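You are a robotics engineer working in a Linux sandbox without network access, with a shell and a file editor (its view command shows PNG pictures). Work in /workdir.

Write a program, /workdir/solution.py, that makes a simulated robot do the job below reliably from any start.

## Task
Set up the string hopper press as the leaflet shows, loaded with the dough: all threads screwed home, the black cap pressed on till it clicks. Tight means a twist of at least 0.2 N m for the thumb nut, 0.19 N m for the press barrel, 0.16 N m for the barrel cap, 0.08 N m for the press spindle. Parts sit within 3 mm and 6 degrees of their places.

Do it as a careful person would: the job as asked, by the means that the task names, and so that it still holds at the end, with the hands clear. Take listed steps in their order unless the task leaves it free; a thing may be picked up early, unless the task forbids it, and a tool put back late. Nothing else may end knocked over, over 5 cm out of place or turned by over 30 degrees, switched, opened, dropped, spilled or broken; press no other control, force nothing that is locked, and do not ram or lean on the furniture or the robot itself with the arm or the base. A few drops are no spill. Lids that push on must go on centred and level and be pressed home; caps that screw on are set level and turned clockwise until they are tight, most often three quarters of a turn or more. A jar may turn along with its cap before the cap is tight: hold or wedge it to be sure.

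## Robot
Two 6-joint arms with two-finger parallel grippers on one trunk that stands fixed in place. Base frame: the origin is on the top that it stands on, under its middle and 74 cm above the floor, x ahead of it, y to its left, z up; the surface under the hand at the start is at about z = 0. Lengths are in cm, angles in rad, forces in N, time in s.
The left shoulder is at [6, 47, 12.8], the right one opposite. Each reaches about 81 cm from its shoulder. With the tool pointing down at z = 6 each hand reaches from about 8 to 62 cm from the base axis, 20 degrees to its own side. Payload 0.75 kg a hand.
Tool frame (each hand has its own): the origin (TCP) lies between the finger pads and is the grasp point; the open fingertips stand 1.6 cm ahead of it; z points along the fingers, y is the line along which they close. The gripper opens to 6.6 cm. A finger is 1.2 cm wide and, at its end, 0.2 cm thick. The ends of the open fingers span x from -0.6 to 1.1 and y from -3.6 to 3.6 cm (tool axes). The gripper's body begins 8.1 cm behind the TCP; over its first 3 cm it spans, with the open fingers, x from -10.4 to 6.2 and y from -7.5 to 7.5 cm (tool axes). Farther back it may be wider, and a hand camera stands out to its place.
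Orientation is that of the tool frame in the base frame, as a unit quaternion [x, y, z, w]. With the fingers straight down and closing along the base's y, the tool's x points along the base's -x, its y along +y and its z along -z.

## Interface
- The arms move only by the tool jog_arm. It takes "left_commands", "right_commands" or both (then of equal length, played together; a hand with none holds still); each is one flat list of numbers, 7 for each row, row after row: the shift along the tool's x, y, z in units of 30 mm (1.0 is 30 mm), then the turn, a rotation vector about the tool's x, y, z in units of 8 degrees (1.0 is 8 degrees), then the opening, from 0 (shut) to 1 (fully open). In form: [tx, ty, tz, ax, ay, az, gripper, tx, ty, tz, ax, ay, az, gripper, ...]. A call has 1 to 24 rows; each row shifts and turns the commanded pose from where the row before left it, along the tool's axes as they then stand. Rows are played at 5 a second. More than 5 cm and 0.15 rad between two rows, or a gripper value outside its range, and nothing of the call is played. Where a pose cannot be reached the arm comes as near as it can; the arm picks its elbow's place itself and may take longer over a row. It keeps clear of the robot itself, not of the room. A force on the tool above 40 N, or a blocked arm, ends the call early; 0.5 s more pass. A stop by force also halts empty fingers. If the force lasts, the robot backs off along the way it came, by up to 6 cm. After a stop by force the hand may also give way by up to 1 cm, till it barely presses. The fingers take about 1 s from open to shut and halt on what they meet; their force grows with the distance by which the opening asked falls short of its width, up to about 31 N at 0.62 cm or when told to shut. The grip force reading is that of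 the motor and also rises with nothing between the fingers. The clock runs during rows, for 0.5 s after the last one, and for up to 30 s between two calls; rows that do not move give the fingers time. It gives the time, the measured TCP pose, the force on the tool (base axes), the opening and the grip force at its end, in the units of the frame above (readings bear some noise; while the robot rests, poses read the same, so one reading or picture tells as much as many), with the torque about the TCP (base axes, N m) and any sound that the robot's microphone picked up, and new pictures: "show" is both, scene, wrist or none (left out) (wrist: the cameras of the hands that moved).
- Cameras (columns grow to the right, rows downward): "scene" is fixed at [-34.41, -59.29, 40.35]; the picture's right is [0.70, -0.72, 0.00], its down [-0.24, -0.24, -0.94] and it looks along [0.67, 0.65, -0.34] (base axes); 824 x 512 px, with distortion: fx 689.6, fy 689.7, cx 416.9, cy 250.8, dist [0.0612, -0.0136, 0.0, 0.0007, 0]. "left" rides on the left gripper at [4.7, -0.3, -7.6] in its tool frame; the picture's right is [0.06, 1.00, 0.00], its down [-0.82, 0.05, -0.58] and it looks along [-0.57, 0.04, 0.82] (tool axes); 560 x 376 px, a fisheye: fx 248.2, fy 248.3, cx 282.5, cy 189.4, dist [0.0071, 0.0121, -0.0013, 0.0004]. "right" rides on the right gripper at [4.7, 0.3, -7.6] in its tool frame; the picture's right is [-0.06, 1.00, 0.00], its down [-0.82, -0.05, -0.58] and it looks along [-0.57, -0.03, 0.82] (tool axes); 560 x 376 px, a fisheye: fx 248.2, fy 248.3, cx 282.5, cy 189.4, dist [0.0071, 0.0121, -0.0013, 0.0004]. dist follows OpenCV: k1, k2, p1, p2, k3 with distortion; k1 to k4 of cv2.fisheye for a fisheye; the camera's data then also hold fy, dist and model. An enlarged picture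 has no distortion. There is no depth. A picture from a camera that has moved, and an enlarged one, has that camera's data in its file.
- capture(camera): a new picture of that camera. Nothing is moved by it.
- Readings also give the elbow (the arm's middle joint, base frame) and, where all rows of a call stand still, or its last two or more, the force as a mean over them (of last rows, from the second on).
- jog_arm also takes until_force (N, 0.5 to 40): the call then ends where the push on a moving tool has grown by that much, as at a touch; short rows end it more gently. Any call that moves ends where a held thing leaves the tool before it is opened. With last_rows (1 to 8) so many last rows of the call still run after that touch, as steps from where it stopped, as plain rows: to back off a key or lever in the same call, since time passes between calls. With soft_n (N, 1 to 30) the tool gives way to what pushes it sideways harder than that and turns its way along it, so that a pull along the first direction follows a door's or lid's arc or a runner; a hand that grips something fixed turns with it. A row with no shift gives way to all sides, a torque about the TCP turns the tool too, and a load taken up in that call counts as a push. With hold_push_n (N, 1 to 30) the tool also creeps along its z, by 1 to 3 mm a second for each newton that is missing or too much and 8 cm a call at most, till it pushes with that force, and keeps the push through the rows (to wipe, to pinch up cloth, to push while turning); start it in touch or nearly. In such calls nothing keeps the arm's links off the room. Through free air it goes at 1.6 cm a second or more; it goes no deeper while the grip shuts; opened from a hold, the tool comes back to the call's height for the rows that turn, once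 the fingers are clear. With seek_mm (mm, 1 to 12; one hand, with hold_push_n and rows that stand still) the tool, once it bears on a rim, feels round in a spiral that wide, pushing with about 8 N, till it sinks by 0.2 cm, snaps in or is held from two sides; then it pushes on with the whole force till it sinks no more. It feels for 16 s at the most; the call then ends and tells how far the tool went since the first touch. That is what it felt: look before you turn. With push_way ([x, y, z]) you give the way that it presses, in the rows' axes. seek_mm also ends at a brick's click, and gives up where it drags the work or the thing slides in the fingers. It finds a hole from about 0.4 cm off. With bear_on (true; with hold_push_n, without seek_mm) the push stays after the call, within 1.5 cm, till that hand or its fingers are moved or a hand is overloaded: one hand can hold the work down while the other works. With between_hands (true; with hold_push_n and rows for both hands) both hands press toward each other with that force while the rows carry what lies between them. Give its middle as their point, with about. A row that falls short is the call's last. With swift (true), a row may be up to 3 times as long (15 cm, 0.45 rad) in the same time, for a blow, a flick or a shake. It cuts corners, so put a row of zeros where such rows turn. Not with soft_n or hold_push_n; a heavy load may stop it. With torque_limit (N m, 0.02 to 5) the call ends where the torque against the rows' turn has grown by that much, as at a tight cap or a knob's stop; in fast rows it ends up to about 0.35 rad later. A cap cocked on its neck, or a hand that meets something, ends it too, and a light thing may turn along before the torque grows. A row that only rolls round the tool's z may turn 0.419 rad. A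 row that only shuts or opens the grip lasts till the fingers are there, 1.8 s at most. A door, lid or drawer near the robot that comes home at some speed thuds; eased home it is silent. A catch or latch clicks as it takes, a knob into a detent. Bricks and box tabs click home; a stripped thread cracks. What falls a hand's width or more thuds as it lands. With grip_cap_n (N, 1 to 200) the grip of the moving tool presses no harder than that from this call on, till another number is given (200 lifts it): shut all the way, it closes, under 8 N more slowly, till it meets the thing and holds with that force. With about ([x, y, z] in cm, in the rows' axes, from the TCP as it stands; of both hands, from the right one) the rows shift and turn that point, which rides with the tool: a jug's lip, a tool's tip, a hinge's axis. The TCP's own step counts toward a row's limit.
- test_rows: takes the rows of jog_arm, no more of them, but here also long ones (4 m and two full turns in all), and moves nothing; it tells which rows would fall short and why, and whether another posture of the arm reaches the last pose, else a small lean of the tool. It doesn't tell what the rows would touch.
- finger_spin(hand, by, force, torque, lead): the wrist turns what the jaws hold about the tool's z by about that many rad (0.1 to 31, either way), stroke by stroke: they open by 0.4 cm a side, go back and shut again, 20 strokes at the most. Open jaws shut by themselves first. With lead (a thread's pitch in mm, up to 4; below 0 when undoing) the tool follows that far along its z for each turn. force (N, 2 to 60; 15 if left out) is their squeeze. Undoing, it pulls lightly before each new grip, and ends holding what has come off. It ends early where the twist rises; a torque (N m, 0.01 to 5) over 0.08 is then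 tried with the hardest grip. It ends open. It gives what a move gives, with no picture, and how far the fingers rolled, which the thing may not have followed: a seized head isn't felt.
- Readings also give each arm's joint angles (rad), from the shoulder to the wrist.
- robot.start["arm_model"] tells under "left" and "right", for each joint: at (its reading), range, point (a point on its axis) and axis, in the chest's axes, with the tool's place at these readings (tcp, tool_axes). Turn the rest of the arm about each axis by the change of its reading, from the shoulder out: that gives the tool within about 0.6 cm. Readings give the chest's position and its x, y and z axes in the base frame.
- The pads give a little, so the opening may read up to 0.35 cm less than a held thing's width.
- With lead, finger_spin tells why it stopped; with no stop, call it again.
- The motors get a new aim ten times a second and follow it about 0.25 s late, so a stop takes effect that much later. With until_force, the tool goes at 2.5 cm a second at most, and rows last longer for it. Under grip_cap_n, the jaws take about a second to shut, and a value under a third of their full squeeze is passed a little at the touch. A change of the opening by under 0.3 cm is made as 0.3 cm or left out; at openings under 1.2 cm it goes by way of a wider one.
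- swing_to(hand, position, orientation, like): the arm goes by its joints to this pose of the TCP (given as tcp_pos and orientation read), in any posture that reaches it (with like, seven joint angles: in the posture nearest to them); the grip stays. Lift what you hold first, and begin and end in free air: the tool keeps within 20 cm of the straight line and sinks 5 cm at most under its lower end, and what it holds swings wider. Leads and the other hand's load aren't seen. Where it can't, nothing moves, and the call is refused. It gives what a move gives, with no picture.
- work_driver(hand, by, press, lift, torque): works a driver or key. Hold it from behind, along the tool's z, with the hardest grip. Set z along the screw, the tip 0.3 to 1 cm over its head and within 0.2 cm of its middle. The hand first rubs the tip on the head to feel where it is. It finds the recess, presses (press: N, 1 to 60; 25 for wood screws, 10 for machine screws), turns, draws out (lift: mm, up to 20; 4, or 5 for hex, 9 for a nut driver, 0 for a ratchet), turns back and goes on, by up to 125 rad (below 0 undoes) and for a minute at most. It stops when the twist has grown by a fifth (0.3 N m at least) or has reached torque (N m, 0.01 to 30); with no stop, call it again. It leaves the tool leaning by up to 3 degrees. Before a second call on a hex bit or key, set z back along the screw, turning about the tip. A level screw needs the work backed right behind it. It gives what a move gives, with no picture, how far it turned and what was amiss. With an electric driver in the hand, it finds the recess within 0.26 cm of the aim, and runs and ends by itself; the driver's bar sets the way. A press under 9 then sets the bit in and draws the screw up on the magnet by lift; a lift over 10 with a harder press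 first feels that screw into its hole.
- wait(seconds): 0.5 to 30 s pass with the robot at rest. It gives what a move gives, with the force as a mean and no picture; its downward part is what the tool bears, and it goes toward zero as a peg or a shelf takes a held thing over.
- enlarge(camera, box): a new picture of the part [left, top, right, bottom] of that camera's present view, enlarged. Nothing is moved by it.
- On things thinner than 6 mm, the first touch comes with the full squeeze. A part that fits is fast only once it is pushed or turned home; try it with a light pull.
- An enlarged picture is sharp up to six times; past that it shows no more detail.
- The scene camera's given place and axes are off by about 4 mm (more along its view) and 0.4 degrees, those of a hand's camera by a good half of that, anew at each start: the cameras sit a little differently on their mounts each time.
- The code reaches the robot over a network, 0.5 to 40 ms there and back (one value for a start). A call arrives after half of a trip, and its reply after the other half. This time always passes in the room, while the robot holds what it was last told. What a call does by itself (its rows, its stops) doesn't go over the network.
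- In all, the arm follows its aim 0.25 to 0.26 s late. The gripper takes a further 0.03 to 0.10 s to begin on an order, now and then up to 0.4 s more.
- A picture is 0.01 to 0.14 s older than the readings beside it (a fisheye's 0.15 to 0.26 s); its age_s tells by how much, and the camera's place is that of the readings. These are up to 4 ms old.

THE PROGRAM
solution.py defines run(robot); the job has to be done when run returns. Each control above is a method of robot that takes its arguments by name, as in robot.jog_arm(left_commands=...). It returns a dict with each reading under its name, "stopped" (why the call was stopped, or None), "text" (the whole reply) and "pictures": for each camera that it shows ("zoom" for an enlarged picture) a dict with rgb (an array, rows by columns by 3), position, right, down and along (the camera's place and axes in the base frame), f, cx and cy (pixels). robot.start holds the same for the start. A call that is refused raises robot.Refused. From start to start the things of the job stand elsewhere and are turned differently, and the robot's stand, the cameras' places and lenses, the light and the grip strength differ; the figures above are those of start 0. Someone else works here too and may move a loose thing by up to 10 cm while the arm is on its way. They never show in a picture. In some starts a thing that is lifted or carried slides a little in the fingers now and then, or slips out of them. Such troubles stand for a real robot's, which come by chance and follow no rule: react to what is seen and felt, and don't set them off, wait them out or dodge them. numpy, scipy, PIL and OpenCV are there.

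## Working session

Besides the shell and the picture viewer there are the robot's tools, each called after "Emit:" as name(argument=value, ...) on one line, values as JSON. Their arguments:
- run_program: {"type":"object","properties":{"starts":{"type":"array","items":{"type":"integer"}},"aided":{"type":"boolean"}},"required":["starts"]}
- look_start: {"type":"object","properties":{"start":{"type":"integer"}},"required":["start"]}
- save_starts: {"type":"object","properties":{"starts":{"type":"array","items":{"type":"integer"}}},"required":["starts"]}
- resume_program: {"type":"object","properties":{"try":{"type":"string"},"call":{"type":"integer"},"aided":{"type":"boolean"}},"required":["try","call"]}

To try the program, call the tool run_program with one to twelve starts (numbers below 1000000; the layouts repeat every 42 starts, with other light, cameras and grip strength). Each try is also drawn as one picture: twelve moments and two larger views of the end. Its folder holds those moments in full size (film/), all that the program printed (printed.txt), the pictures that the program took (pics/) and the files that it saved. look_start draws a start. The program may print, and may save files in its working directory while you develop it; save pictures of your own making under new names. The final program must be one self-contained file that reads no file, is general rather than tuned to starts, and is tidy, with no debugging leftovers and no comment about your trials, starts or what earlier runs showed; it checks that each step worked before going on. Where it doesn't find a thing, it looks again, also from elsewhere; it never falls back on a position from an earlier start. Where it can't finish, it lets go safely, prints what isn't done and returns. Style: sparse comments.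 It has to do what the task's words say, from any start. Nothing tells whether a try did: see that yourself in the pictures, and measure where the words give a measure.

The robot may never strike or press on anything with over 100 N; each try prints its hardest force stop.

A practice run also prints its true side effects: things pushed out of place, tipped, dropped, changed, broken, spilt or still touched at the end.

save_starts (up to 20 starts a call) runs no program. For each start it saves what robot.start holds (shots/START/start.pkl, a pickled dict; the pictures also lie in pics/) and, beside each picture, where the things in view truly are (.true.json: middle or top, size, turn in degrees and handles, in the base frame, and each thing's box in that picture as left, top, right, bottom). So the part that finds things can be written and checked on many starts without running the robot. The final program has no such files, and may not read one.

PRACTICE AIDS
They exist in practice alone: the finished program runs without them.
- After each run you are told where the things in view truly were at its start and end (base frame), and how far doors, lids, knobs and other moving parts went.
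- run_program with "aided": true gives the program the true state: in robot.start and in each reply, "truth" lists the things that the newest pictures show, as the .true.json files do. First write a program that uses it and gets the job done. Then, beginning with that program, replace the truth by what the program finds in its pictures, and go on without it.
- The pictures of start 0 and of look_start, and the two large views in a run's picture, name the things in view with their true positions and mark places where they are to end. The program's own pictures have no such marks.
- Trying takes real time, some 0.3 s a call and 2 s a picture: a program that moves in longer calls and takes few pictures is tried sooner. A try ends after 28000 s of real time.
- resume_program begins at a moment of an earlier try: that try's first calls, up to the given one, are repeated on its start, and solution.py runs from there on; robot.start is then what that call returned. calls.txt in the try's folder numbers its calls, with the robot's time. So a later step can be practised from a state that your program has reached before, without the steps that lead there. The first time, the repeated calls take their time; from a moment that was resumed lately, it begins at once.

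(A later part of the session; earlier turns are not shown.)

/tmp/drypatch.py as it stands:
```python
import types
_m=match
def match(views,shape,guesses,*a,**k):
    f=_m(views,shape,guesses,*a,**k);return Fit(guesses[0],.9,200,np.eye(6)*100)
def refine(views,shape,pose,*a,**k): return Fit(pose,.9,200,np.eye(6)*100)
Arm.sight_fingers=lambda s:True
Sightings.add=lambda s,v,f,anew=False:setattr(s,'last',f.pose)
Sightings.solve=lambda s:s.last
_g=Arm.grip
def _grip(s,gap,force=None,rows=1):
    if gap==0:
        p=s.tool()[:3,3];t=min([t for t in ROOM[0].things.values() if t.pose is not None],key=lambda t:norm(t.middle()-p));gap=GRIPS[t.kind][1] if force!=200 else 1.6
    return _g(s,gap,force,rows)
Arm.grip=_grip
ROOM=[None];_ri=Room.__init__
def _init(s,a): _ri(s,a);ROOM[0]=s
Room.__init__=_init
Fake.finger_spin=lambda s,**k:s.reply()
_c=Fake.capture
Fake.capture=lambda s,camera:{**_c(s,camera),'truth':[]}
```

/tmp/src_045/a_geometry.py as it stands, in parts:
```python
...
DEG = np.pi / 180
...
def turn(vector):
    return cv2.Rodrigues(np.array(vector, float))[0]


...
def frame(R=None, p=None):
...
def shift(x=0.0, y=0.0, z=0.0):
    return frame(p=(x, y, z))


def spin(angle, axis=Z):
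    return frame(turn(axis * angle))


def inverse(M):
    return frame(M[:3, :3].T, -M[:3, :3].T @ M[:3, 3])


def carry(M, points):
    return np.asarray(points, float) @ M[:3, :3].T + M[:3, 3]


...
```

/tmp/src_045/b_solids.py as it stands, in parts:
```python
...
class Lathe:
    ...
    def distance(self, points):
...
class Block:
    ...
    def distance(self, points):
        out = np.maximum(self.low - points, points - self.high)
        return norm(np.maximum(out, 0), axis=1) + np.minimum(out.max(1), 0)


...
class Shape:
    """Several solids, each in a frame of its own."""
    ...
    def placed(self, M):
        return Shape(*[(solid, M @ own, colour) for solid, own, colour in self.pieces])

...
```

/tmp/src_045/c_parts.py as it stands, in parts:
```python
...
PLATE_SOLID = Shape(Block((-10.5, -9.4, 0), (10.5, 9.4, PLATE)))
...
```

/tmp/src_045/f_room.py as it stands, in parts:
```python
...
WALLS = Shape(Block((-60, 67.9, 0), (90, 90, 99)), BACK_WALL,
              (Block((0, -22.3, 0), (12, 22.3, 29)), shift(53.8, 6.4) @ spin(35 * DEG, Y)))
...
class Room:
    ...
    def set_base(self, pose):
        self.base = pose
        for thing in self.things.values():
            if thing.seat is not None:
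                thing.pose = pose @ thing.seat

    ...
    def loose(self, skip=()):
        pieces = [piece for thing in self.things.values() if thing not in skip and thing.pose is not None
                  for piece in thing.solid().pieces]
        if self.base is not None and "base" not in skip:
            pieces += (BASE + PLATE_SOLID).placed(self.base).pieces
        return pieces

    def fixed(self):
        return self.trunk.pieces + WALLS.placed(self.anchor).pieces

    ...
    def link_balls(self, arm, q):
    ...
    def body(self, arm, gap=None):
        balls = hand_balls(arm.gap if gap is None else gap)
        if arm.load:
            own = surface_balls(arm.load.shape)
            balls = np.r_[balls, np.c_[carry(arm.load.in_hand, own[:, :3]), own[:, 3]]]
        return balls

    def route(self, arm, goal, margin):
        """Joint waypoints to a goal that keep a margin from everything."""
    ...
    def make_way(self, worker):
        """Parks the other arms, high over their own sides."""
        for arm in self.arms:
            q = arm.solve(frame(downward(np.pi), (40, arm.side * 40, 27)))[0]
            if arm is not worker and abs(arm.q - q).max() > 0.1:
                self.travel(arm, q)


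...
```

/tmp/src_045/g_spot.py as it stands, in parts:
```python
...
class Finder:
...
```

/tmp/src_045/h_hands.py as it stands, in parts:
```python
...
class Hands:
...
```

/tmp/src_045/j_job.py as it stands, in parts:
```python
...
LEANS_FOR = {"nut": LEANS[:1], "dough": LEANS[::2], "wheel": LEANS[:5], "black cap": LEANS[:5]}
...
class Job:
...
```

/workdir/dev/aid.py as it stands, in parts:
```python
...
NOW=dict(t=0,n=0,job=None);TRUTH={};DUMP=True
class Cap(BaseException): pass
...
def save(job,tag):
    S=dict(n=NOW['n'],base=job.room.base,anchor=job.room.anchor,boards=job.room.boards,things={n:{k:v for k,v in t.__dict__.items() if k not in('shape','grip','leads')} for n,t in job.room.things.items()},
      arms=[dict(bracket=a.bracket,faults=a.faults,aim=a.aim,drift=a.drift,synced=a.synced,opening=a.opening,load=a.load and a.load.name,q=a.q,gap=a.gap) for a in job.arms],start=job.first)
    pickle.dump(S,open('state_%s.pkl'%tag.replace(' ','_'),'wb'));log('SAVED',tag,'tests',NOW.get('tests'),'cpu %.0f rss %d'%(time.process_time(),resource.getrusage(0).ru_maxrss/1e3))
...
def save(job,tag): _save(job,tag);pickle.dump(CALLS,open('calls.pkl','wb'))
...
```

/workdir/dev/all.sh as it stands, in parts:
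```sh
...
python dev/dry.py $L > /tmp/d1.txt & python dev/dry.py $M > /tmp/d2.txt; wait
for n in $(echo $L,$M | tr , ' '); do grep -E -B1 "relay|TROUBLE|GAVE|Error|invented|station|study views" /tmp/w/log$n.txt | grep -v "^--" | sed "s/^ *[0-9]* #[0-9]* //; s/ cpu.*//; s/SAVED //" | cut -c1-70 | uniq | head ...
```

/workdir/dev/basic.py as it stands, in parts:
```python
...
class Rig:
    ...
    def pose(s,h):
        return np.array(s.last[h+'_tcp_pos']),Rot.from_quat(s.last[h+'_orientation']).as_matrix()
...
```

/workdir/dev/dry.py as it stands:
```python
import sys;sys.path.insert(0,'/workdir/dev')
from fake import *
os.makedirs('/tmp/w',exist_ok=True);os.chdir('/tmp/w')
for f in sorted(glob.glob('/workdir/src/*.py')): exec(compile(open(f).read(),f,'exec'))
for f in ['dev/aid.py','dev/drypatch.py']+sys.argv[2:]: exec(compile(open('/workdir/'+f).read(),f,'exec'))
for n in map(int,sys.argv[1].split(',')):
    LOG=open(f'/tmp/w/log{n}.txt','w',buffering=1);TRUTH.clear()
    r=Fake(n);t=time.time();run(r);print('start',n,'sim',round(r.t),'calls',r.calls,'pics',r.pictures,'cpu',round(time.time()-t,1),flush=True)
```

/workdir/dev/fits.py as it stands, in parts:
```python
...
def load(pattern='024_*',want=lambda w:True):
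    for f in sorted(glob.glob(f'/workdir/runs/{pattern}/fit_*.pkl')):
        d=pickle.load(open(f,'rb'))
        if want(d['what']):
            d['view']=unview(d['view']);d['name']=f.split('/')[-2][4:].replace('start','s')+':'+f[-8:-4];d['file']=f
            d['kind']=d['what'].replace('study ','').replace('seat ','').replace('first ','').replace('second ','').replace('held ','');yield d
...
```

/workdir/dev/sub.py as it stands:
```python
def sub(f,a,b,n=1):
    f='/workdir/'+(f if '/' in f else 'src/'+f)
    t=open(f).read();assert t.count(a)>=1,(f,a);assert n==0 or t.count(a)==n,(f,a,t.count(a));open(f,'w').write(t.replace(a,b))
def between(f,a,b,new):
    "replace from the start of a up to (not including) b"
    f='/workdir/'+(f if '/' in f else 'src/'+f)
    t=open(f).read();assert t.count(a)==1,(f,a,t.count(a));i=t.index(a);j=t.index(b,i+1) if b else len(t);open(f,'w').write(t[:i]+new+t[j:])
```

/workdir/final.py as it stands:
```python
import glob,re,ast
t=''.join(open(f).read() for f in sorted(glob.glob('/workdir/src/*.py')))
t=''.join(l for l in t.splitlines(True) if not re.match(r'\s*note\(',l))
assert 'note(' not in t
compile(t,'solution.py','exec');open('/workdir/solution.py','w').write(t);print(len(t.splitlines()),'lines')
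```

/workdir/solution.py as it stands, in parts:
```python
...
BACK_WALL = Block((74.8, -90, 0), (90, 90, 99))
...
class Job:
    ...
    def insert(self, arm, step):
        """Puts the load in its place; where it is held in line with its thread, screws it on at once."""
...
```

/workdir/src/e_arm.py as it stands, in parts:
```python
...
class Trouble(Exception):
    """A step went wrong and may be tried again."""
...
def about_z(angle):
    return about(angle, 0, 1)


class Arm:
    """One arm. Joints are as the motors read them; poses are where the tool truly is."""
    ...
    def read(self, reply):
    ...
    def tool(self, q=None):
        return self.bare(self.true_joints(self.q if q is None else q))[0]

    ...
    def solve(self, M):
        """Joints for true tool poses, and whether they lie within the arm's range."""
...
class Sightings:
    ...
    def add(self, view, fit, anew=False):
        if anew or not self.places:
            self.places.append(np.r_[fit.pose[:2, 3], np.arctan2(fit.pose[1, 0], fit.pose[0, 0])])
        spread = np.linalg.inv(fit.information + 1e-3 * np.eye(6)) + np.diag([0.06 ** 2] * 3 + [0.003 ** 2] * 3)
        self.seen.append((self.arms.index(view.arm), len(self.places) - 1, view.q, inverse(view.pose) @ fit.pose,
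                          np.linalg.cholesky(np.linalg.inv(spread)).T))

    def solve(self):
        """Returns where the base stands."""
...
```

View /tmp/m.png

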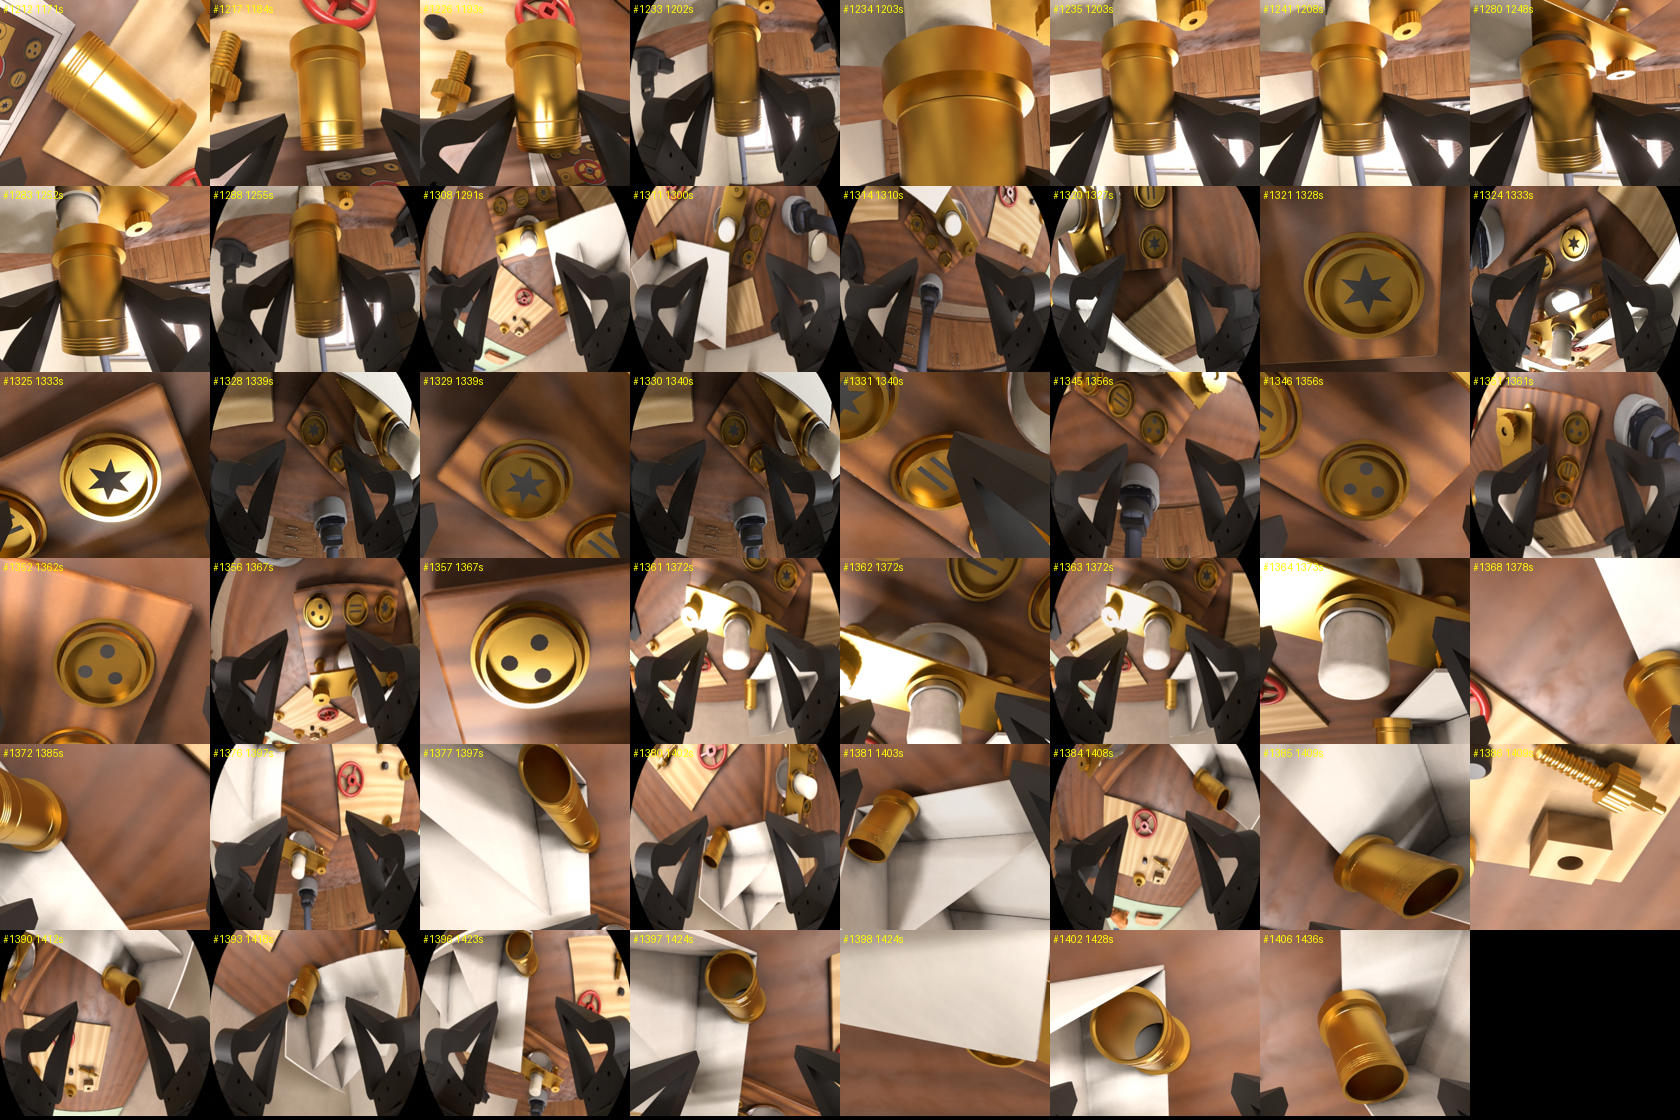

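```bash
cd /workdir; python - <<'E'
import json,glob,numpy as np
for n in range(42):
    T={}
    for f in glob.glob(f'/workdir/shots/{n}/pics/*.true.json'):
        d=json.load(open(f));d=d if isinstance(d,list) else d.get('things',d)
        for t in d: T[t['name']]=t
    if 'press leaflet' in T and 'press bridge' in T:
        t=T['press leaflet'];a=np.round((np.array(T['press bridge']['centre'][:2])-(46,37.5))/5)*5
        print(n,(np.array(t['centre'][:2])-a).round(1),t['centre'][2],t['size'],t['yaw'],t['tilt'],end=' | ')
E
cat > dev/aside.py <<'E'
_lu=Job.line_up
def lu(s,arm,step):
    r=_lu(s,arm,step)
    if step.name=='barrel' and NOW.get('k',0)<2:
        NOW['k']=NOW.get('k',0)+1;print('cam',(arm.tool()@arm.mount)[:3,3],(arm.tool()@arm.mount)[:3,2],arm.hand,'q',arm.q);raise Trouble('test')
    return r
Job.line_up=lu
_pa=Job.put_aside
def pa(s,arm):
    room=s.room;leaf=Shape(WALLS.placed(room.anchor).pieces[2]);_f=arm.follow
    def fo(path,*a,**k):
        q=np.concatenate([np.linspace(u,v,25) for u,v in zip([arm.q]+list(path),path)]);M=arm.tool(q)
        B=room.body(arm);P=np.array([carry(m,B[:,:3]) for m in M]);d=(leaf.distance(P.reshape(-1,3),30.).reshape(len(q),-1)-B[:,3]).min(1)
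        L=room.link_balls(arm,q);dl=(leaf.distance(L[...,:3].reshape(-1,3),30.).reshape(len(q),-1)-L[...,3]).min(1)
        print('follow',len(path),'to',M[-1,:3,3],'z',M[-1,:3,2],'q',q[-1],'hand-leaf %.1f at'%d.min(),M[d.argmin(),:3,3],'links %.1f'%dl.min())
        return _f(path,*a,**k)
    arm.follow=fo;_pa(s,arm);raise Cap()
Job.put_aside=pa
E
timeout 100 python dev/dry.py 41 dev/aside.py | cut -c1-260
```

```text
29 [62.  6.] 13.3 [42.0, 19.3, 26.5] -90.0 0 | cam [20.44 -2.21 26.81] [-0.18  0.02 -0.98] right q [1.01 0.46 1.27 0.76 1.63 1.28]
Trying again, since test.
cam [20.44 -2.21 26.81] [-0.18  0.02 -0.98] right q [1.01 0.46 1.27 0.76 1.63 1.28]
Trying again, since test.
follow 3 to [ 15.65 -21.3    7.38] z [ 0.32 -0.63 -0.71] q [ 1.49  0.3   1.92 -0.38  1.62 -0.43] hand-leaf 26.4 at [18.42 -1.88 19.46] links 25.0
follow 2 to [ 15.65 -21.3    5.68] z [ 0.32 -0.63 -0.71] q [ 1.49  0.34  1.94 -0.38  1.57 -0.41] hand-leaf 26.4 at [ 15.65 -21.29   7.41] links 25.0
follow 1 to [ 15.65 -21.3    4.68] z [ 0.32 -0.63 -0.71] q [ 1.49  0.36  1.94 -0.38  1.55 -0.4 ] hand-leaf 26.4 at [ 15.66 -21.29   5.72] links 25.0
follow 3 to [ 14.54 -19.08   7.19] z [ 0.32 -0.63 -0.71] q [ 1.52  0.36  1.83 -0.36  1.66 -0.42] hand-leaf 26.4 at [ 15.65 -21.29   4.72] links 25.0
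crash
start 41 sim 851 calls 925 pics 133 cpu 7.5
```

```bash
cd /workdir/runs/046_start461; python - <<'E'
from PIL import Image
im=Image.new('RGB',(1680,800))
im.paste(Image.open('film/08_1142s.png').convert('RGB').resize((640,400)),(0,0));im.paste(Image.open('film/09_1407s.png').convert('RGB').resize((640,400)),(0,400))
for i,n in enumerate(['1344_right','1365_right','1368_right','1443_right']): im.paste(Image.open(f'pics/{n}.png').convert('RGB').resize((520,350)),(640+i%2*520,i//2*400))
im.save('/tmp/m.png')
E
```

```text
(no output)
```

View /tmp/m.png

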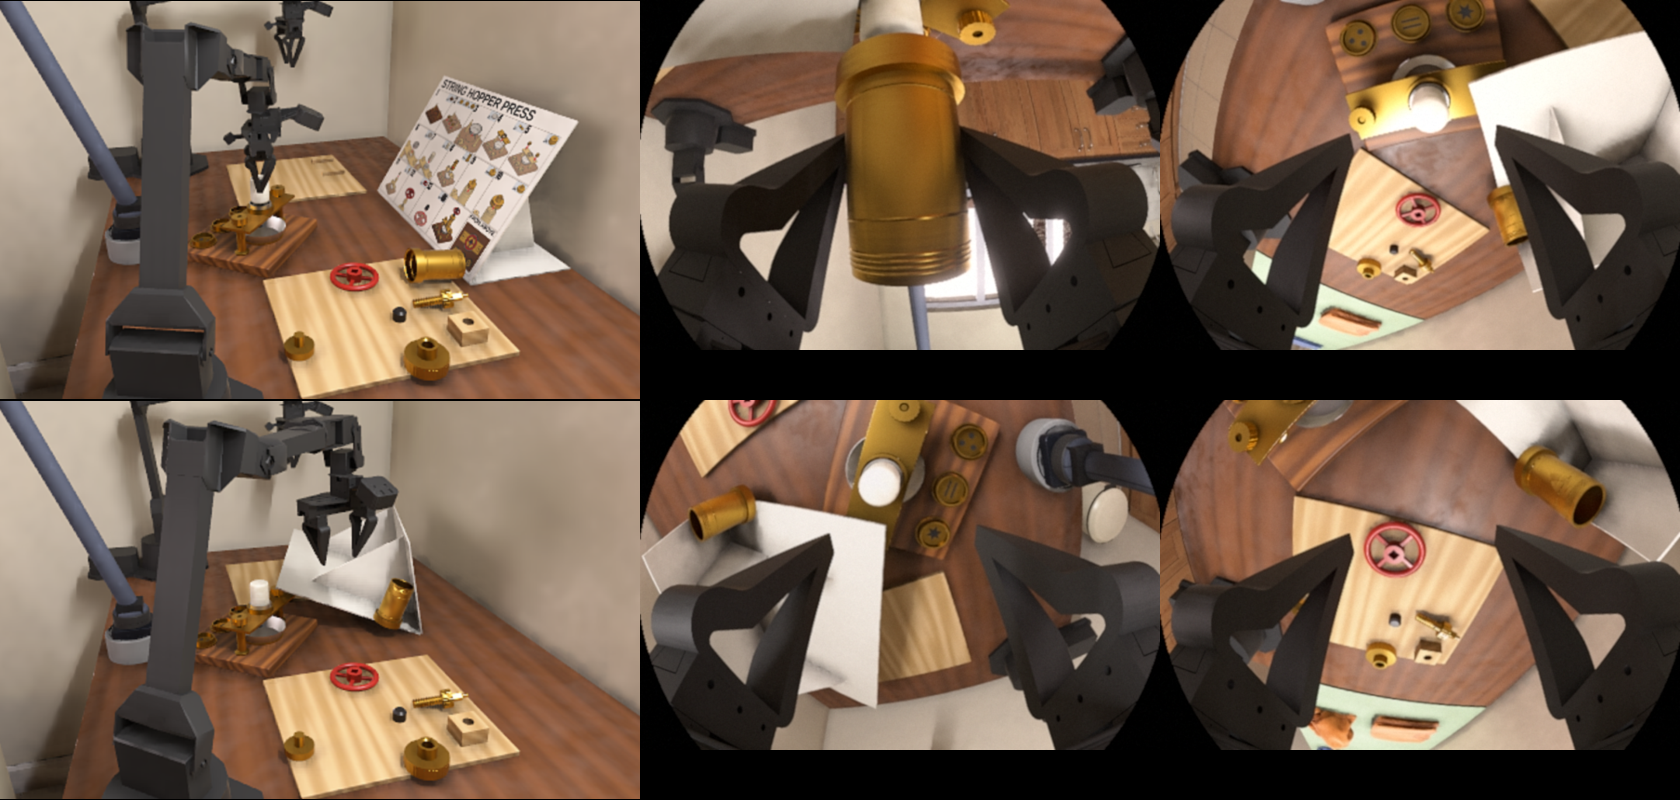

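```bash
cd /workdir; grep -ho "press leaflet[^;]*" -r runs/*/*.txt 2>/dev/null | sort | uniq | head; python - <<'E'
import json,glob,numpy as np,pickle
S=set()
for f in glob.glob('/workdir/runs/*/pics/*.true.json')+glob.glob('/workdir/shots/*/pics/*.true.json')+glob.glob('/workdir/start*/pics/*.true.json'):
    s=open(f).read()
    if 'leaflet' in s:
        d=json.loads(s);d=d if isinstance(d,list) else d.get('things',d)
        for t in d:
            if 'leaflet' in t['name']: S.add((f.split('/')[3],tuple(t['centre']),t['yaw']))
print(sorted(S)[:60])
from PIL import Image
im=Image.new('RGB',(1680,560))
for i,n in enumerate(['1281_zoom','1289_right']): im.paste(Image.open(f'/workdir/runs/046_start461/pics/{n}.png').convert('RGB').resize((840,560)),(i*840,0))
im.save('/tmp/m.png')
E
cat > dev/leaf.py <<'E'
_s2=Finder.survey
def _s3(s):
    _s2(s);t=s.room.things['barrel'];R=about_z(-5*DEG)@turn(Y*93.6*DEG)
    t.pose=frame(R,np.array((47.8,-25.1,3.5))-R@t.shape.middle)
if globals().get('LYING',1): Finder.survey=_s3
_f=Arm.follow
def fo(arm,path,*a,**k):
    room=NOW['job'].room
    if not room.unseen:
        leaf=Shape((Block((0,-21,0),(.6,21,32.7)),room.anchor@shift(52.35,6.0)@spin(36*DEG,Y)))
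        q=np.concatenate([np.linspace(u,v,12) for u,v in zip([arm.q]+list(path),path)]);M=arm.tool(q)
        B=room.body(arm);P=np.array([carry(m,B[:,:3]) for m in M]);d=(leaf.distance(P.reshape(-1,3),8.).reshape(len(q),-1)-B[:,3])
        L=room.link_balls(arm,q);dl=(leaf.distance(L[...,:3].reshape(-1,3),10.).reshape(len(q),-1)-L[...,3]).min()
        if min(d.min(),dl)<2.0:
            i,j=np.unravel_index(d.argmin(),d.shape)
            print(NOW['n'],arm.hand,arm.load and arm.load.name,sys._getframe(1).f_code.co_name,len(path),'to',M[-1,:3,3].round(),'hand %.1f at'%d.min(),P[i,j].round(),B[j].round(),'links %.1f'%dl)
    return _f(arm,path,*a,**k)
Arm.follow=fo
_tk=Hands.take
def tk(s,arm,thing,grip,grasp,*a):
    if thing.name=='barrel': M=thing.pose@grasp@arm.mount;print('barrel cam',M[:3,3],M[:3,2],'tool z',(thing.pose@grasp)[:3,2])
    return _tk(s,arm,thing,grip,grasp,*a)
Hands.take=tk
E
timeout 100 python dev/dry.py 41 dev/leaf.py | cut -c1-200
```

```text
[('29', (57.0, 1.0, 13.3), -90.0)]
barrel cam [ 56.53 -27.22   6.96] [-0.94  0.2  -0.26] tool z [-0.6   0.27 -0.75]
start 41 sim 1157 calls 1162 pics 195 cpu 10.0
```

View /tmp/m.png

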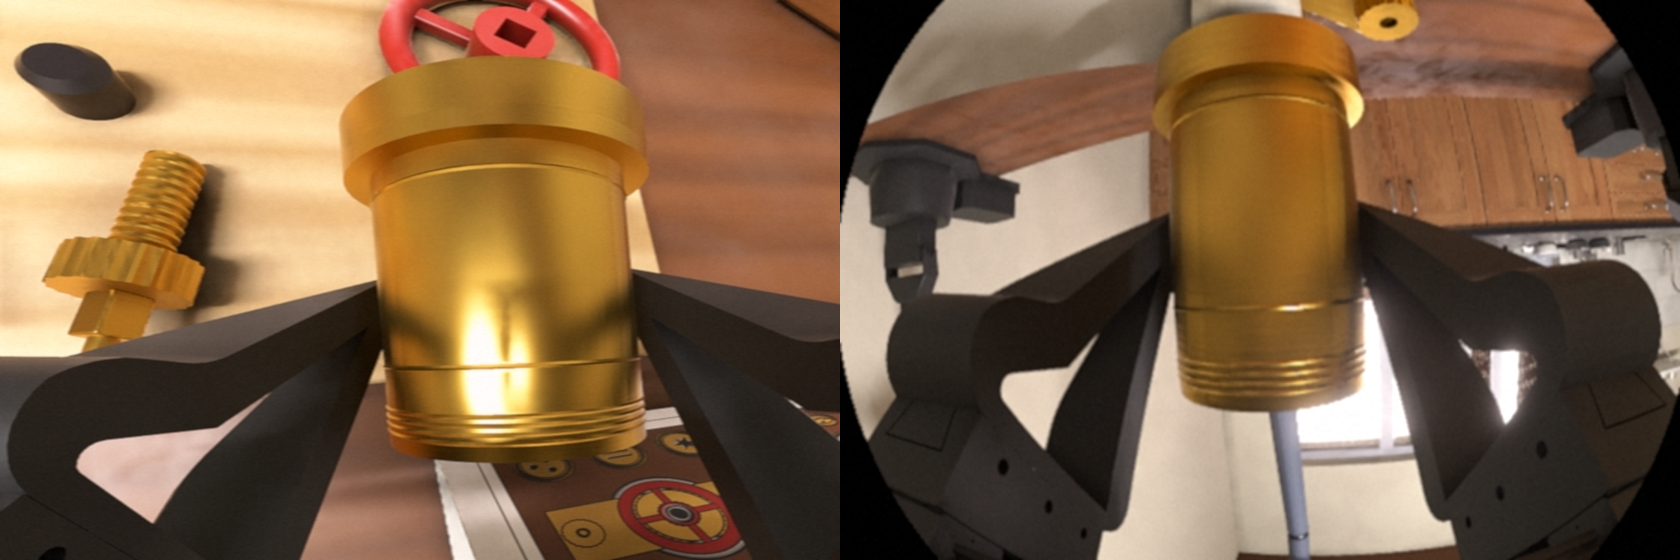

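```bash
cd /workdir; for L in 55 -55; do echo "LEANS_FOR['barrel']=($L,)" > dev/l$L.py; timeout 60 python dev/dry.py 41 dev/leaf.py dev/l$L.py | cut -c1-200 | sed "s/^/$L: /" & done; wait; sed -n '/^def find_boards/,/^def /p' solution.py | head -50
```

```text
55: barrel cam [ 56.53 -27.22   6.96] [-0.94  0.2  -0.26] tool z [-0.6   0.27 -0.75]
55: start 41 sim 1157 calls 1162 pics 195 cpu 10.1
-55: barrel cam [ 49.63 -27.41  12.4 ] [-0.04  0.23 -0.97] tool z [-0.6   0.27 -0.75]
-55: start 41 sim 1156 calls 1164 pics 195 cpu 10.2
def find_boards(views):
    """Where the two pale boards lie, to which the rest of the furniture belongs."""
    grid = np.mgrid[0:68:0.4, -60:68:0.4, 0.8:1].transpose(1, 2, 3, 0)[:, :, 0]
    slopes = np.zeros(grid.shape[:2] + (2,))
    for view in views:
        light, seen = view.sample(view.light(1.0)[1], grid)
        light[~seen | (norm(grid - view.pose[:3, 3], axis=2) > 2.5 * view.pose[2, 3])] = np.nan
        slopes += np.nan_to_num(np.clip(np.dstack(np.gradient(light)), -0.25, 0.25))
    slopes = cv2.GaussianBlur(slopes, (0, 0), 1.0)
    shifts, best = np.mgrid[-35:25, -45:35].reshape(2, -1).T, (-np.inf, None)
    rims = [np.linspace(square(1), np.roll(square(1), -1, 0), 21, axis=1) * (b.high - b.low)[:2] / 2
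            + (b.high + b.low)[:2] / 2 for b in BOARDS]
    points, inward = np.concatenate(rims).reshape(-1, 2), np.tile(np.repeat([(0, -1), (1, 0), (0, 1), (-1, 0)], 21, 0), (2, 1))
    for yaw in np.arange(-8, 8.1, 1) * DEG:
        R = about_z(yaw)[:2, :2]
        cells = np.round((points @ R.T - grid[0, 0, :2]) / 0.4).astype(int) + shifts[:, None]
        cells = np.clip(cells, 0, np.array(grid.shape[:2]) - 1)
        score = (slopes[cells[..., 0], cells[..., 1]] * (inward @ R.T)).sum((1, 2)) * (1 - abs(yaw))
        if score.max() > best[0]:
            best = score.max(), shift(*shifts[score.argmax()] * 0.4) @ spin(yaw)
    anchor, boards = best[1], Shape(*BOARDS, colour="white")
    return refine(views, boards, anchor, belief(anchor, (1, 1, 0.01), (1e-4, 1e-4, 0.03)), 6.0, finest=1.5).pose


def fit_boards(room, views):
```

```bash
cd /workdir; cat > dev/carry.py <<'E'
import json
LEANS_FOR['barrel']=(-55,)
def camq(arm,n):
    j=json.load(open(f'/workdir/runs/046_start461/pics/{n}.json'));return frame(np.array([j['right'],j['down'],j['along']]).T,j['position'])
_lu=Job.line_up
def lu(s,arm,step):
    if step.name!='barrel': return _lu(s,arm,step)
    room=s.room;room.make_way(arm);room.set_base(shift(20.8,-3.1)@spin(-129*DEG))
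    C=camq(arm,'1289_right');U,_,V=np.linalg.svd(C[:3,:3]);C[:3,:3]=U@V
    goal=arm.solve(C@inverse(arm.mount))[0];print('from',arm.q,'to',goal)
    for dx,dy in ((0,0),(1,0),(0,1),(0,2)):
        A=room.anchor;room.anchor=shift(dx,dy)@A
        for margin in (2.2,1.5,.7):
            path=room.route(arm,goal,margin)
            if path: break
        room.anchor=A
        if not path: print('none');continue
        leaf=Shape((Block((0,-21,0),(.6,21,32.7)),room.anchor@shift(52.35,6.0)@spin(36*DEG,Y)))
        q=np.concatenate([np.linspace(u,v,40) for u,v in zip([arm.q]+list(path),path)]);M=arm.tool(q)
        B=room.body(arm);P=np.array([carry(m,B[:,:3]) for m in M]);d=(leaf.distance(P.reshape(-1,3),8.).reshape(len(q),-1)-B[:,3])
        L=room.link_balls(arm,q);dl=(leaf.distance(L[...,:3].reshape(-1,3),10.).reshape(len(q),-1)-L[...,3]).min()
        i,j=np.unravel_index(d.argmin(),d.shape)
        print((dx,dy),'margin',margin,'legs',len(path),'hand %.1f at'%d.min(),i,P[i,j].round(),B[j].round(),'links %.1f'%dl,d.min(1)[::6].round(1))
    raise Cap()
Job.line_up=lu
E
timeout 60 python dev/dry.py 41 dev/leaf.py dev/carry.py | cut -c1-260
```

```text
barrel cam [ 49.63 -27.41  12.4 ] [-0.04  0.23 -0.97] tool z [-0.6   0.27 -0.75]
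from [0.29 0.93 0.78 0.48 1.97 0.37] to [ 0.9   0.62  1.03  0.81  1.94 -1.93]
(0, 0) margin 2.2 legs 3 hand 2.0 at 43 [ 62. -22.  19.] [-10.   1. -12.   2.] links 5.0 [4.  4.4 4.4 4.4 4.4 4.4 4.4 2.6 4.4 4.4 4.4 4.4 4.4 4.4 4.4 4.4 4.4 4.4 4.4 4.4]
(1, 0) margin 2.2 legs 3 hand 2.0 at 43 [ 62. -22.  19.] [-10.   1. -12.   2.] links 5.0 [4.  4.4 4.4 4.4 4.4 4.4 4.4 2.6 4.4 4.4 4.4 4.4 4.4 4.4 4.4 4.4 4.4 4.4 4.4 4.4]
(0, 1) margin 2.2 legs 3 hand 2.0 at 43 [ 62. -22.  19.] [-10.   1. -12.   2.] links 5.0 [4.  4.4 4.4 4.4 4.4 4.4 4.4 2.6 4.4 4.4 4.4 4.4 4.4 4.4 4.4 4.4 4.4 4.4 4.4 4.4]
(0, 2) margin 2.2 legs 3 hand 2.0 at 43 [ 62. -22.  19.] [-10.   1. -12.   2.] links 5.0 [4.  4.4 4.4 4.4 4.4 4.4 4.4 2.6 4.4 4.4 4.4 4.4 4.4 4.4 4.4 4.4 4.4 4.4 4.4 4.4]
crash
start 41 sim 814 calls 869 pics 126 cpu 8.9
```

```bash
cd /workdir; grep -n "WALLS\|\.fixed()\|BACK_WALL" src/*.py | cut -c1-190; python - <<'E'
import sys,glob
sys.path.insert(0,'dev')
from sub import sub
def where(s): return [f for f in sorted(glob.glob('src/*.py')) if s in open(f).read()][0]
a='''WALLS = Shape(Block((-60, 67.9, 0), (90, 90, 99)), BACK_WALL,
              (Block((0, -22.3, 0), (12, 22.3, 29)), shift(53.8, 6.4) @ spin(35 * DEG, Y)))
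'''
print(where(a))
E
sed -n '/the back of the table is searched/,+12p' solution.py
```

```text
src/f_room.py:38:BACK_WALL = Block((74.8, -90, 0), (90, 90, 99))
src/f_room.py:39:WALLS = Shape(Block((-60, 67.9, 0), (90, 90, 99)), BACK_WALL,
src/f_room.py:106:        return self.trunk.pieces + WALLS.placed(self.anchor).pieces
src/f_room.py:112:        return Shape(*self.fixed(), *zip(BOARDS, self.boards), *self.rests(), *self.loose(skip), *self.unseen)
src/g_spot.py:268:        known = Shape(*[piece for piece in room.fixed() + room.loose() if piece[0] not in (BACK_WALL, PLATE_SOLID.pieces[0][0])],
src/h_hands.py:261:        barred = rolls[self.room.clearance(arm, q, HAND_BALLS, Shape(*self.room.fixed()), links=False) < 0]
src/j_job.py:95:        others = Shape(*room.fixed(), *room.rests(), *room.loose([thing]))
src/j_job.py:273:            cost += 9 * (room.clearance(arm, q, HAND_BALLS, Shape(*room.fixed()), links=False) < 1.5)
src/f_room.py
    # the back of the table is searched only from near by, and in front of the wall only for brass
    sought &= (WORK_AREA.distance(local) < 0) & ((local[:, 0] < 62) | farthest & ((local[:, 0] < 73) | hues(view, pixels)["brass"]))
    sought[sought] = known.first_hit(eye, ground[sought] - eye) > 1.1
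    sought = cv2.erode(sought.reshape(r.shape).astype(np.uint8), np.ones((5, 5), np.uint8)) > 0
    wood, far = floor_height(room, ground)[1].reshape(r.shape), np.full(r.shape, 9.0)
    for k in range(3):
        own = sought & (wood == k)
        if own.sum() > 300:
            woody = own & (hue[..., 0] > 0.06) & (hue[..., 0] < 0.65) & (hue[..., 1] < 0.8)
            usual = np.median(hue[woody if woody.any() else own], 0)
            for _ in range(3):
                weight = np.float32(own * np.exp(-(norm(hue - usual, axis=2) / 0.1) ** 2))[..., None]
                total = cv2.blur(cv2.blur(np.dstack([hue * weight, weight]), (41, 41)), (41, 41))
```

```bash
cd /workdir; python - <<'E'
import sys
sys.path.insert(0,'dev')
from sub import sub
sub('src/f_room.py','''WALLS = Shape(Block((-60, 67.9, 0), (90, 90, 99)), BACK_WALL,
              (Block((0, -22.3, 0), (12, 22.3, 29)), shift(53.8, 6.4) @ spin(35 * DEG, Y)))
''','''# the leaflet tips over at a touch and its place is known only roughly, so its upper part gets a wide berth
LEAFLET, LEAFLET_BERTH = Block((0, -22.3, 0), (12, 22.3, 29)), Block((-3.2, -25.5, 6), (14, 25.5, 35))
WALLS = Shape(Block((-60, 67.9, 0), (90, 90, 99)), BACK_WALL,
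              *[(block, shift(53.8, 6.4) @ spin(35 * DEG, Y)) for block in (LEAFLET, LEAFLET_BERTH)])
''')
sub('src/g_spot.py','''        known = Shape(*[piece for piece in room.fixed() + room.loose() if piece[0] not in (BACK_WALL, PLATE_SOLID.pieces[0][0])],
''','''        unreal = BACK_WALL, LEAFLET_BERTH, PLATE_SOLID.pieces[0][0]
        known = Shape(*[piece for piece in room.fixed() + room.loose() if piece[0] not in unreal],
''')
E
sed -n 262,274p src/g_spot.py
(timeout 60 python dev/dry.py 41 dev/leaf.py | cut -c1-200; grep -E "relay|TROUBLE|GAVE|DONE|study views|station" /tmp/w/log41.txt | cut -c1-120) & timeout 60 python dev/dry.py 32,34 dev/wall.py; wait; grep -E "relay|TROUBLE|GAVE|DONE|study views|station" /tmp/w/log32.txt /tmp/w/log34.txt | cut -c1-190
```

```text
    def scan(self, place, height, looks):
        """Looks round from over a place and takes a close-up of each patch that is not known."""
        room, first = self.room, len(looks)
        arm, q = self.over(np.r_[place[:2], 0], height)
        barrel = room.things["barrel"].pose
        unreal = BACK_WALL, LEAFLET_BERTH, PLATE_SOLID.pieces[0][0]
        known = Shape(*[piece for piece in room.fixed() + room.loose() if piece[0] not in unreal],
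                      *[(BORE, barrel)] * (barrel is not None))
        for _ in self.rolled(arm, q, np.array([2.1, 0, -2.1]) * np.sign(arm.q[5])) if arm else []:
            wide = arm.picture()
            self.views.append(wide)
            for patch in patches(room, wide, known):
barrel cam [ 49.66 -29.88  11.88] [-0.01  0.47 -0.88] tool z [-0.58  0.46 -0.67]
start 41 sim 1157 calls 1164 pics 195 cpu 11.0
  616 #700 relay l [36.  0.  0.] [0. 0. 1.] second nut (1.2, 1.2, 2.75, 0.85, 31, 1.3, False)
 1149 #1162 DONE
start 32 sim 1491 calls 1309 pics 221 cpu 21.3
start 34 sim 1226 calls 1146 pics 194 cpu 11.9
/tmp/w/log32.txt:  176 #91 station (66, -33) right [array([ 61., -35.,  25.]), array([ 55., -39.,  24.]), array([ 62., -43.,  25.])]
/tmp/w/log32.txt:  197 #99 station (66, 47) left [array([62., 38., 25.]), array([55., 43., 23.]), array([62., 47., 25.])]
/tmp/w/log32.txt:  217 #107 station (50, -46) right [array([ 53., -47.,  26.]), array([ 45., -50.,  26.]), array([ 52., -55.,  26.])]
/tmp/w/log32.txt:  233 #114 station (8, -25) right [array([ 12., -28.,  26.]), array([  7., -35.,  26.]), array([  4., -27.,  26.])]
/tmp/w/log32.txt:  253 #122 station (8, 25) left [array([ 4., 17., 26.]), array([ 7., 25., 26.]), array([12., 18., 26.])]
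/tmp/w/log32.txt:  912 #796 relay r [43.69 -8.13  2.93] [-0.86  0.5  -0.06] barrel (7.5, 4.6, 4.8, 0.9, 31, 0.55, False)
/tmp/w/log32.txt: 1299 #1162 relay r [ 48.41 -26.7    1.9 ] [-0.5   0.87  0.  ] black cap (0.8, 0.8, 2.0, 0.45, 31, 1.3, False)
/tmp/w/log32.txt: 1344 #1192 relay r [ 40.   -26.81   1.9 ] [0. 1. 0.] black cap (0.8, 0.8, 2.0, 0.45, 31, 1.3, False)
/tmp/w/log32.txt: 1380 #1221 relay r [ 32.   -26.81   1.9 ] [0. 1. 0.] black cap (0.8, 0.8, 2.0, 0.45, 31, 1.3, False)
/tmp/w/log32.txt: 1418 #1250 relay r [ 32.  -26.    0.9] [0. 0. 1.] black cap (0.8, 0.8, 2.0, 0.45, 31, 1.3, False)
/tmp/w/log32.txt: 1487 #1308 DONE
/tmp/w/log34.txt:  179 #1401 station (66, -33) right [array([ 62., -39.,  25.]), array([ 55., -43.,  24.]), array([ 62., -47.,  25.])]
/tmp/w/log34.txt:  199 #1409 station (66, 47) left [array([61., 34., 25.]), array([55., 39., 23.]), array([62., 42., 25.])]
/tmp/w/log34.txt:  220 #1417 station (50, -46) right [array([ 53., -53.,  26.]), array([ 46., -55.,  26.]), array([ 51., -60.,  26.])]
/tmp/w/log34.txt:  236 #1431 station (8, -25) right [array([ 12., -34.,  26.]), array([  7., -40.,  26.]), array([  5., -32.,  26.])]
/tmp/w/log34.txt:  255 #1440 station (8, 25) left [array([ 4., 12., 26.]), array([ 7., 20., 26.]), array([12., 13., 26.])]
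/tmp/w/log34.txt:  634 #1945 relay l [34.  0.  0.] [0. 0. 1.] second nut (1.2, 1.2, 2.75, 0.85, 31, 1.3, False)
/tmp/w/log34.txt:  817 #2098 relay r [43.69 -8.13  2.93] [-0.86  0.5  -0.06] barrel (7.5, 4.6, 4.8, 0.9, 31, 0.55, False)
/tmp/w/log34.txt: 1221 #2454 DONE
```

```bash
cd /workdir; echo "CAP=2200" > dev/cap.py; rm /tmp/w/log*.txt; A=$(seq -s, 0 2 41); B=$(seq -s, 1 2 41); timeout 270 python dev/dry.py $A dev/cap.py > /tmp/d1.txt & timeout 270 python dev/dry.py $B dev/cap.py > /tmp/d2.txt; wait; grep -c "^start" /tmp/d1.txt /tmp/d2.txt; grep -v "^start" /tmp/d1.txt /tmp/d2.txt | uniq | head
for n in $(seq 0 41); do [ -f /tmp/w/log$n.txt ] && grep -E "relay|TROUBLE|GAVE|Error|station|study views" /tmp/w/log$n.txt | grep -v "^--" | sed "s/^ *[0-9]* #[0-9]* //; s/ cpu.*//; s/SAVED //; s/ (.*//" | cut -c1-70 | uniq | head -7 | tr '\n' '|' | sed "s/^./$n: &/; s/|$/\n/"; done; grep -l DONE /tmp/w/log*.txt | wc -l
```

```text
/tmp/d1.txt:21
/tmp/d2.txt:21
1: relay l [38.  0.  0.] [0. 0. 1.] second nut
4: relay l [36.  0.  0.] [0. 0. 1.] second nut|relay r [ 44.  -20.    0.9] [0. 0. 1.] black cap
5: relay r [47.69 -8.13  2.93] [-0.86  0.5  -0.06] barrel
6: relay l [34.  2.  0.] [0. 0. 1.] second nut
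8: relay l [38. 16.  0.] [0. 0. 1.] second nut
9: relay r [ 37.87 -38.31   2.93] [ 0.5  -0.86 -0.06] barrel|relay r [44.   -6.08  0.62] [0.   0.99 0.17] spindle
10: relay l [38.  0.  0.] [0. 0. 1.] second nut
12: relay r [ 11.69 -24.13   2.93] [-0.86  0.5  -0.06] barrel|relay r [ 19.19 -14.     1.9 ] [1. 0. 0.] black cap|relay r [10. -8.  0.] [0. 0. 1.] black cap
14: relay l [42.  24.   0.9] [0. 0. 1.] second nut
15: relay r [ 40. -40.   0.] [0. 0. 1.] black cap|relay r [ 31.54 -32.04   1.52] [-0.85  0.49  0.17] spindle|relay r [ 32. -40.   0.] [0. 0. 1.] black cap
18: relay r [ 45.87 -38.31   2.93] [ 0.5  -0.86 -0.06] barrel|relay r [ 36.   -37.92   0.62] [-0.   -0.99  0.17] spindle
19: relay l [26.  34.   0.9] [0. 0. 1.] first nut
20: relay r [ 46.04 -21.54   1.52] [-0.49  0.85  0.17] spindle
21: relay r [ 25.96 -37.54   1.52] [0.49 0.85 0.17] spindle
23: relay r [42. -4.  0.] [0. 0. 1.] second nut|relay r [ 47.54 -12.04   0.62] [-0.85  0.49  0.17] spindle
25: relay l [36.  0.  0.] [0. 0. 1.] second nut|relay r [ 32.   -42.08   1.52] [0.   0.99 0.17] spindle|study views 1|relay r [ 16.7  -22.41   1.  ] [-0.87  0.5   0.  ] black cap|relay r [ 16. -22.   0.] [0. 0. 1.] black cap
26: relay l [40. -2.  0.] [0. 0. 1.] second nut
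32: relay r [ 48.41 -26.7    1.9 ] [-0.5   0.87  0.  ] black cap|relay r [ 40.   -26.81   1.9 ] [0. 1. 0.] black cap|relay r [ 32.   -26.81   1.9 ] [0. 1. 0.] black cap|relay r [ 32.  -26.    0.9] [0. 0. 1.] black cap
34: relay l [34.  0.  0.] [0. 0. 1.] second nut
37: relay l [36.  0.  0.] [0. 0. 1.] second nut
41: relay l [36.  0.  0.] [0. 0. 1.] second nut
42
```

```bash
cd /workdir; python final.py; python /tmp/unused.py; cp solution.py /tmp/solution_047.py; rm -rf /tmp/src_047; cp -r src /tmp/src_047; diff /tmp/solution_045.py solution.py; for d in runs/046_* runs/042_*; do echo $d $(stat -c %y $d/solution.py | cut -c12-19) $(ls -tr --time-style=+%T -l $d/pics | awk 'NR==2{a=$6}END{print a,$6}') $(stat -c %y $d/film.png | cut -c12-19); done
```

```text
2710 lines
unused top run 2699
unused arg edges eye 213
unused arg first_hit eye 221
max line 140
1024a1025,1026
> # the leaflet tips over at a touch and its place is known only roughly, so its upper part gets a wide berth
> LEAFLET, LEAFLET_BERTH = Block((0, -22.3, 0), (12, 22.3, 29)), Block((-3.2, -25.5, 6), (14, 25.5, 35))
1026c1028
<               (Block((0, -22.3, 0), (12, 22.3, 29)), shift(53.8, 6.4) @ spin(35 * DEG, Y)))
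---
>               *[(block, shift(53.8, 6.4) @ spin(35 * DEG, Y)) for block in (LEAFLET, LEAFLET_BERTH)])
1695c1697,1698
<         known = Shape(*[piece for piece in room.fixed() + room.loose() if piece[0] not in (BACK_WALL, PLATE_SOLID.pieces[0][0])],
---
>         unreal = BACK_WALL, LEAFLET_BERTH, PLATE_SOLID.pieces[0][0]
>         known = Shape(*[piece for piece in room.fixed() + room.loose() if piece[0] not in unreal],
runs/046_start421 09:09:30 00:00:00 00:00:00 00:00:00
runs/046_start430 09:10:16 00:00:00 00:00:00 00:00:00
runs/046_start433 09:09:27 00:00:00 00:00:00 00:00:00
runs/046_start443 09:09:27 00:00:00 00:00:00 00:00:00
runs/046_start452 09:09:30 00:00:00 00:00:00 00:00:00
runs/046_start454 09:10:16 00:00:00 00:00:00 00:00:00
runs/046_start457 09:10:11 00:00:00 00:00:00 00:00:00
runs/046_start461 09:10:10 00:00:00 00:00:00 00:00:00
runs/042_start34 07:20:26 00:00:00 00:00:00 00:00:00
runs/042_start35 07:20:26 00:00:00 00:00:00 00:00:00
runs/042_start36 07:20:26 00:00:00 00:00:00 00:00:00
runs/042_start37 07:21:09 00:00:00 00:00:00 00:00:00
runs/042_start38 07:21:06 00:00:00 00:00:00 00:00:00
runs/042_start39 07:21:06 00:00:00 00:00:00 00:00:00
runs/042_start40 07:21:04 00:00:00 00:00:00 00:00:00
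runs/042_start41 07:20:24 00:00:00 00:00:00 00:00:00
```

```bash
cd /workdir/runs; for b in 028 029 030 031 032 033 034 035 036 037 038 039 040 041 042 044 046; do for d in ${b}_*; do [ -d $d ] && echo "$b $(stat -c %Y $d/solution.py) $(stat -c %Y $d) $(stat -c %Z $d/film.png) $(tail -1 $d/calls.txt | cut -d' ' -f1,2) $(head -1 $d/calls.txt | cut -d' ' -f1,2)"; done; done | awk '{n[$1]++; s[$1]=s[$1] sprintf(" %d min/%ds(from %ds)",($4-$2)/60,$6,$8)}END{for(b in n)print b,n[b],s[b]}' | sort
```

```text
028 8  58 min/1912s(from 0s) 65 min/2268s(from 0s) 64 min/2185s(from 0s) 56 min/1855s(from 0s) 63 min/2128s(from 0s) 58 min/1983s(from 0s) 60 min/2003s(from 0s) 72 min/2701s(from 0s)
029 1  37 min/1635s(from 0s)
030 1  33 min/2704s(from 0s)
031 4  15 min/542s(from 0s) 109 min/4212s(from 0s) 47 min/1785s(from 0s) 79 min/3010s(from 0s)
032 2  20 min/784s(from 0s) 18 min/761s(from 0s)
033 8  0 min/6s(from 0s) 69 min/2115s(from 0s) 61 min/1906s(from 0s) 66 min/2035s(from 0s) 68 min/2196s(from 0s) 85 min/3004s(from 0s) 74 min/2297s(from 0s) 72 min/2300s(from 0s)
035 1  10 min/334s(from 0s)
036 8  0 min/2s(from 1s) 101 min/3202s(from 0s) 73 min/1957s(from 1s) 80 min/2249s(from 0s) 65 min/1814s(from 0s) 97 min/2724s(from 0s) 71 min/2062s(from 0s) 80 min/2218s(from 1s)
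037 1  0 min/2s(from 1s)
038 1  0 min/4s(from 1s)
039 1  0 min/6s(from 1s)
040 1  0 min/4s(from 1s)
041 8  96 min/2305s(from 1s) 91 min/2018s(from 0s) 88 min/2066s(from 0s) 94 min/2152s(from 0s) 94 min/2172s(from 0s) 92 min/2178s(from 1s) 119 min/3136s(from 0s) 89 min/2075s(from 0s)
042 8  24 min/707s(from 0s) 67 min/2043s(from 0s) 75 min/2428s(from 0s) 77 min/2614s(from 0s) 63 min/1951s(from 0s) 62 min/1953s(from 0s) 64 min/2072s(from 0s) 63 min/1882s(from 0s)
044 1  7 min/388s(from 0s)
046 8  72 min/2055s(from 0s) 68 min/2021s(from 0s) 71 min/2139s(from 0s) 75 min/2302s(from 0s) 78 min/2198s(from 0s) 64 min/1809s(from 0s) 73 min/2174s(from 0s) 73 min/2109s(from 0s)
```

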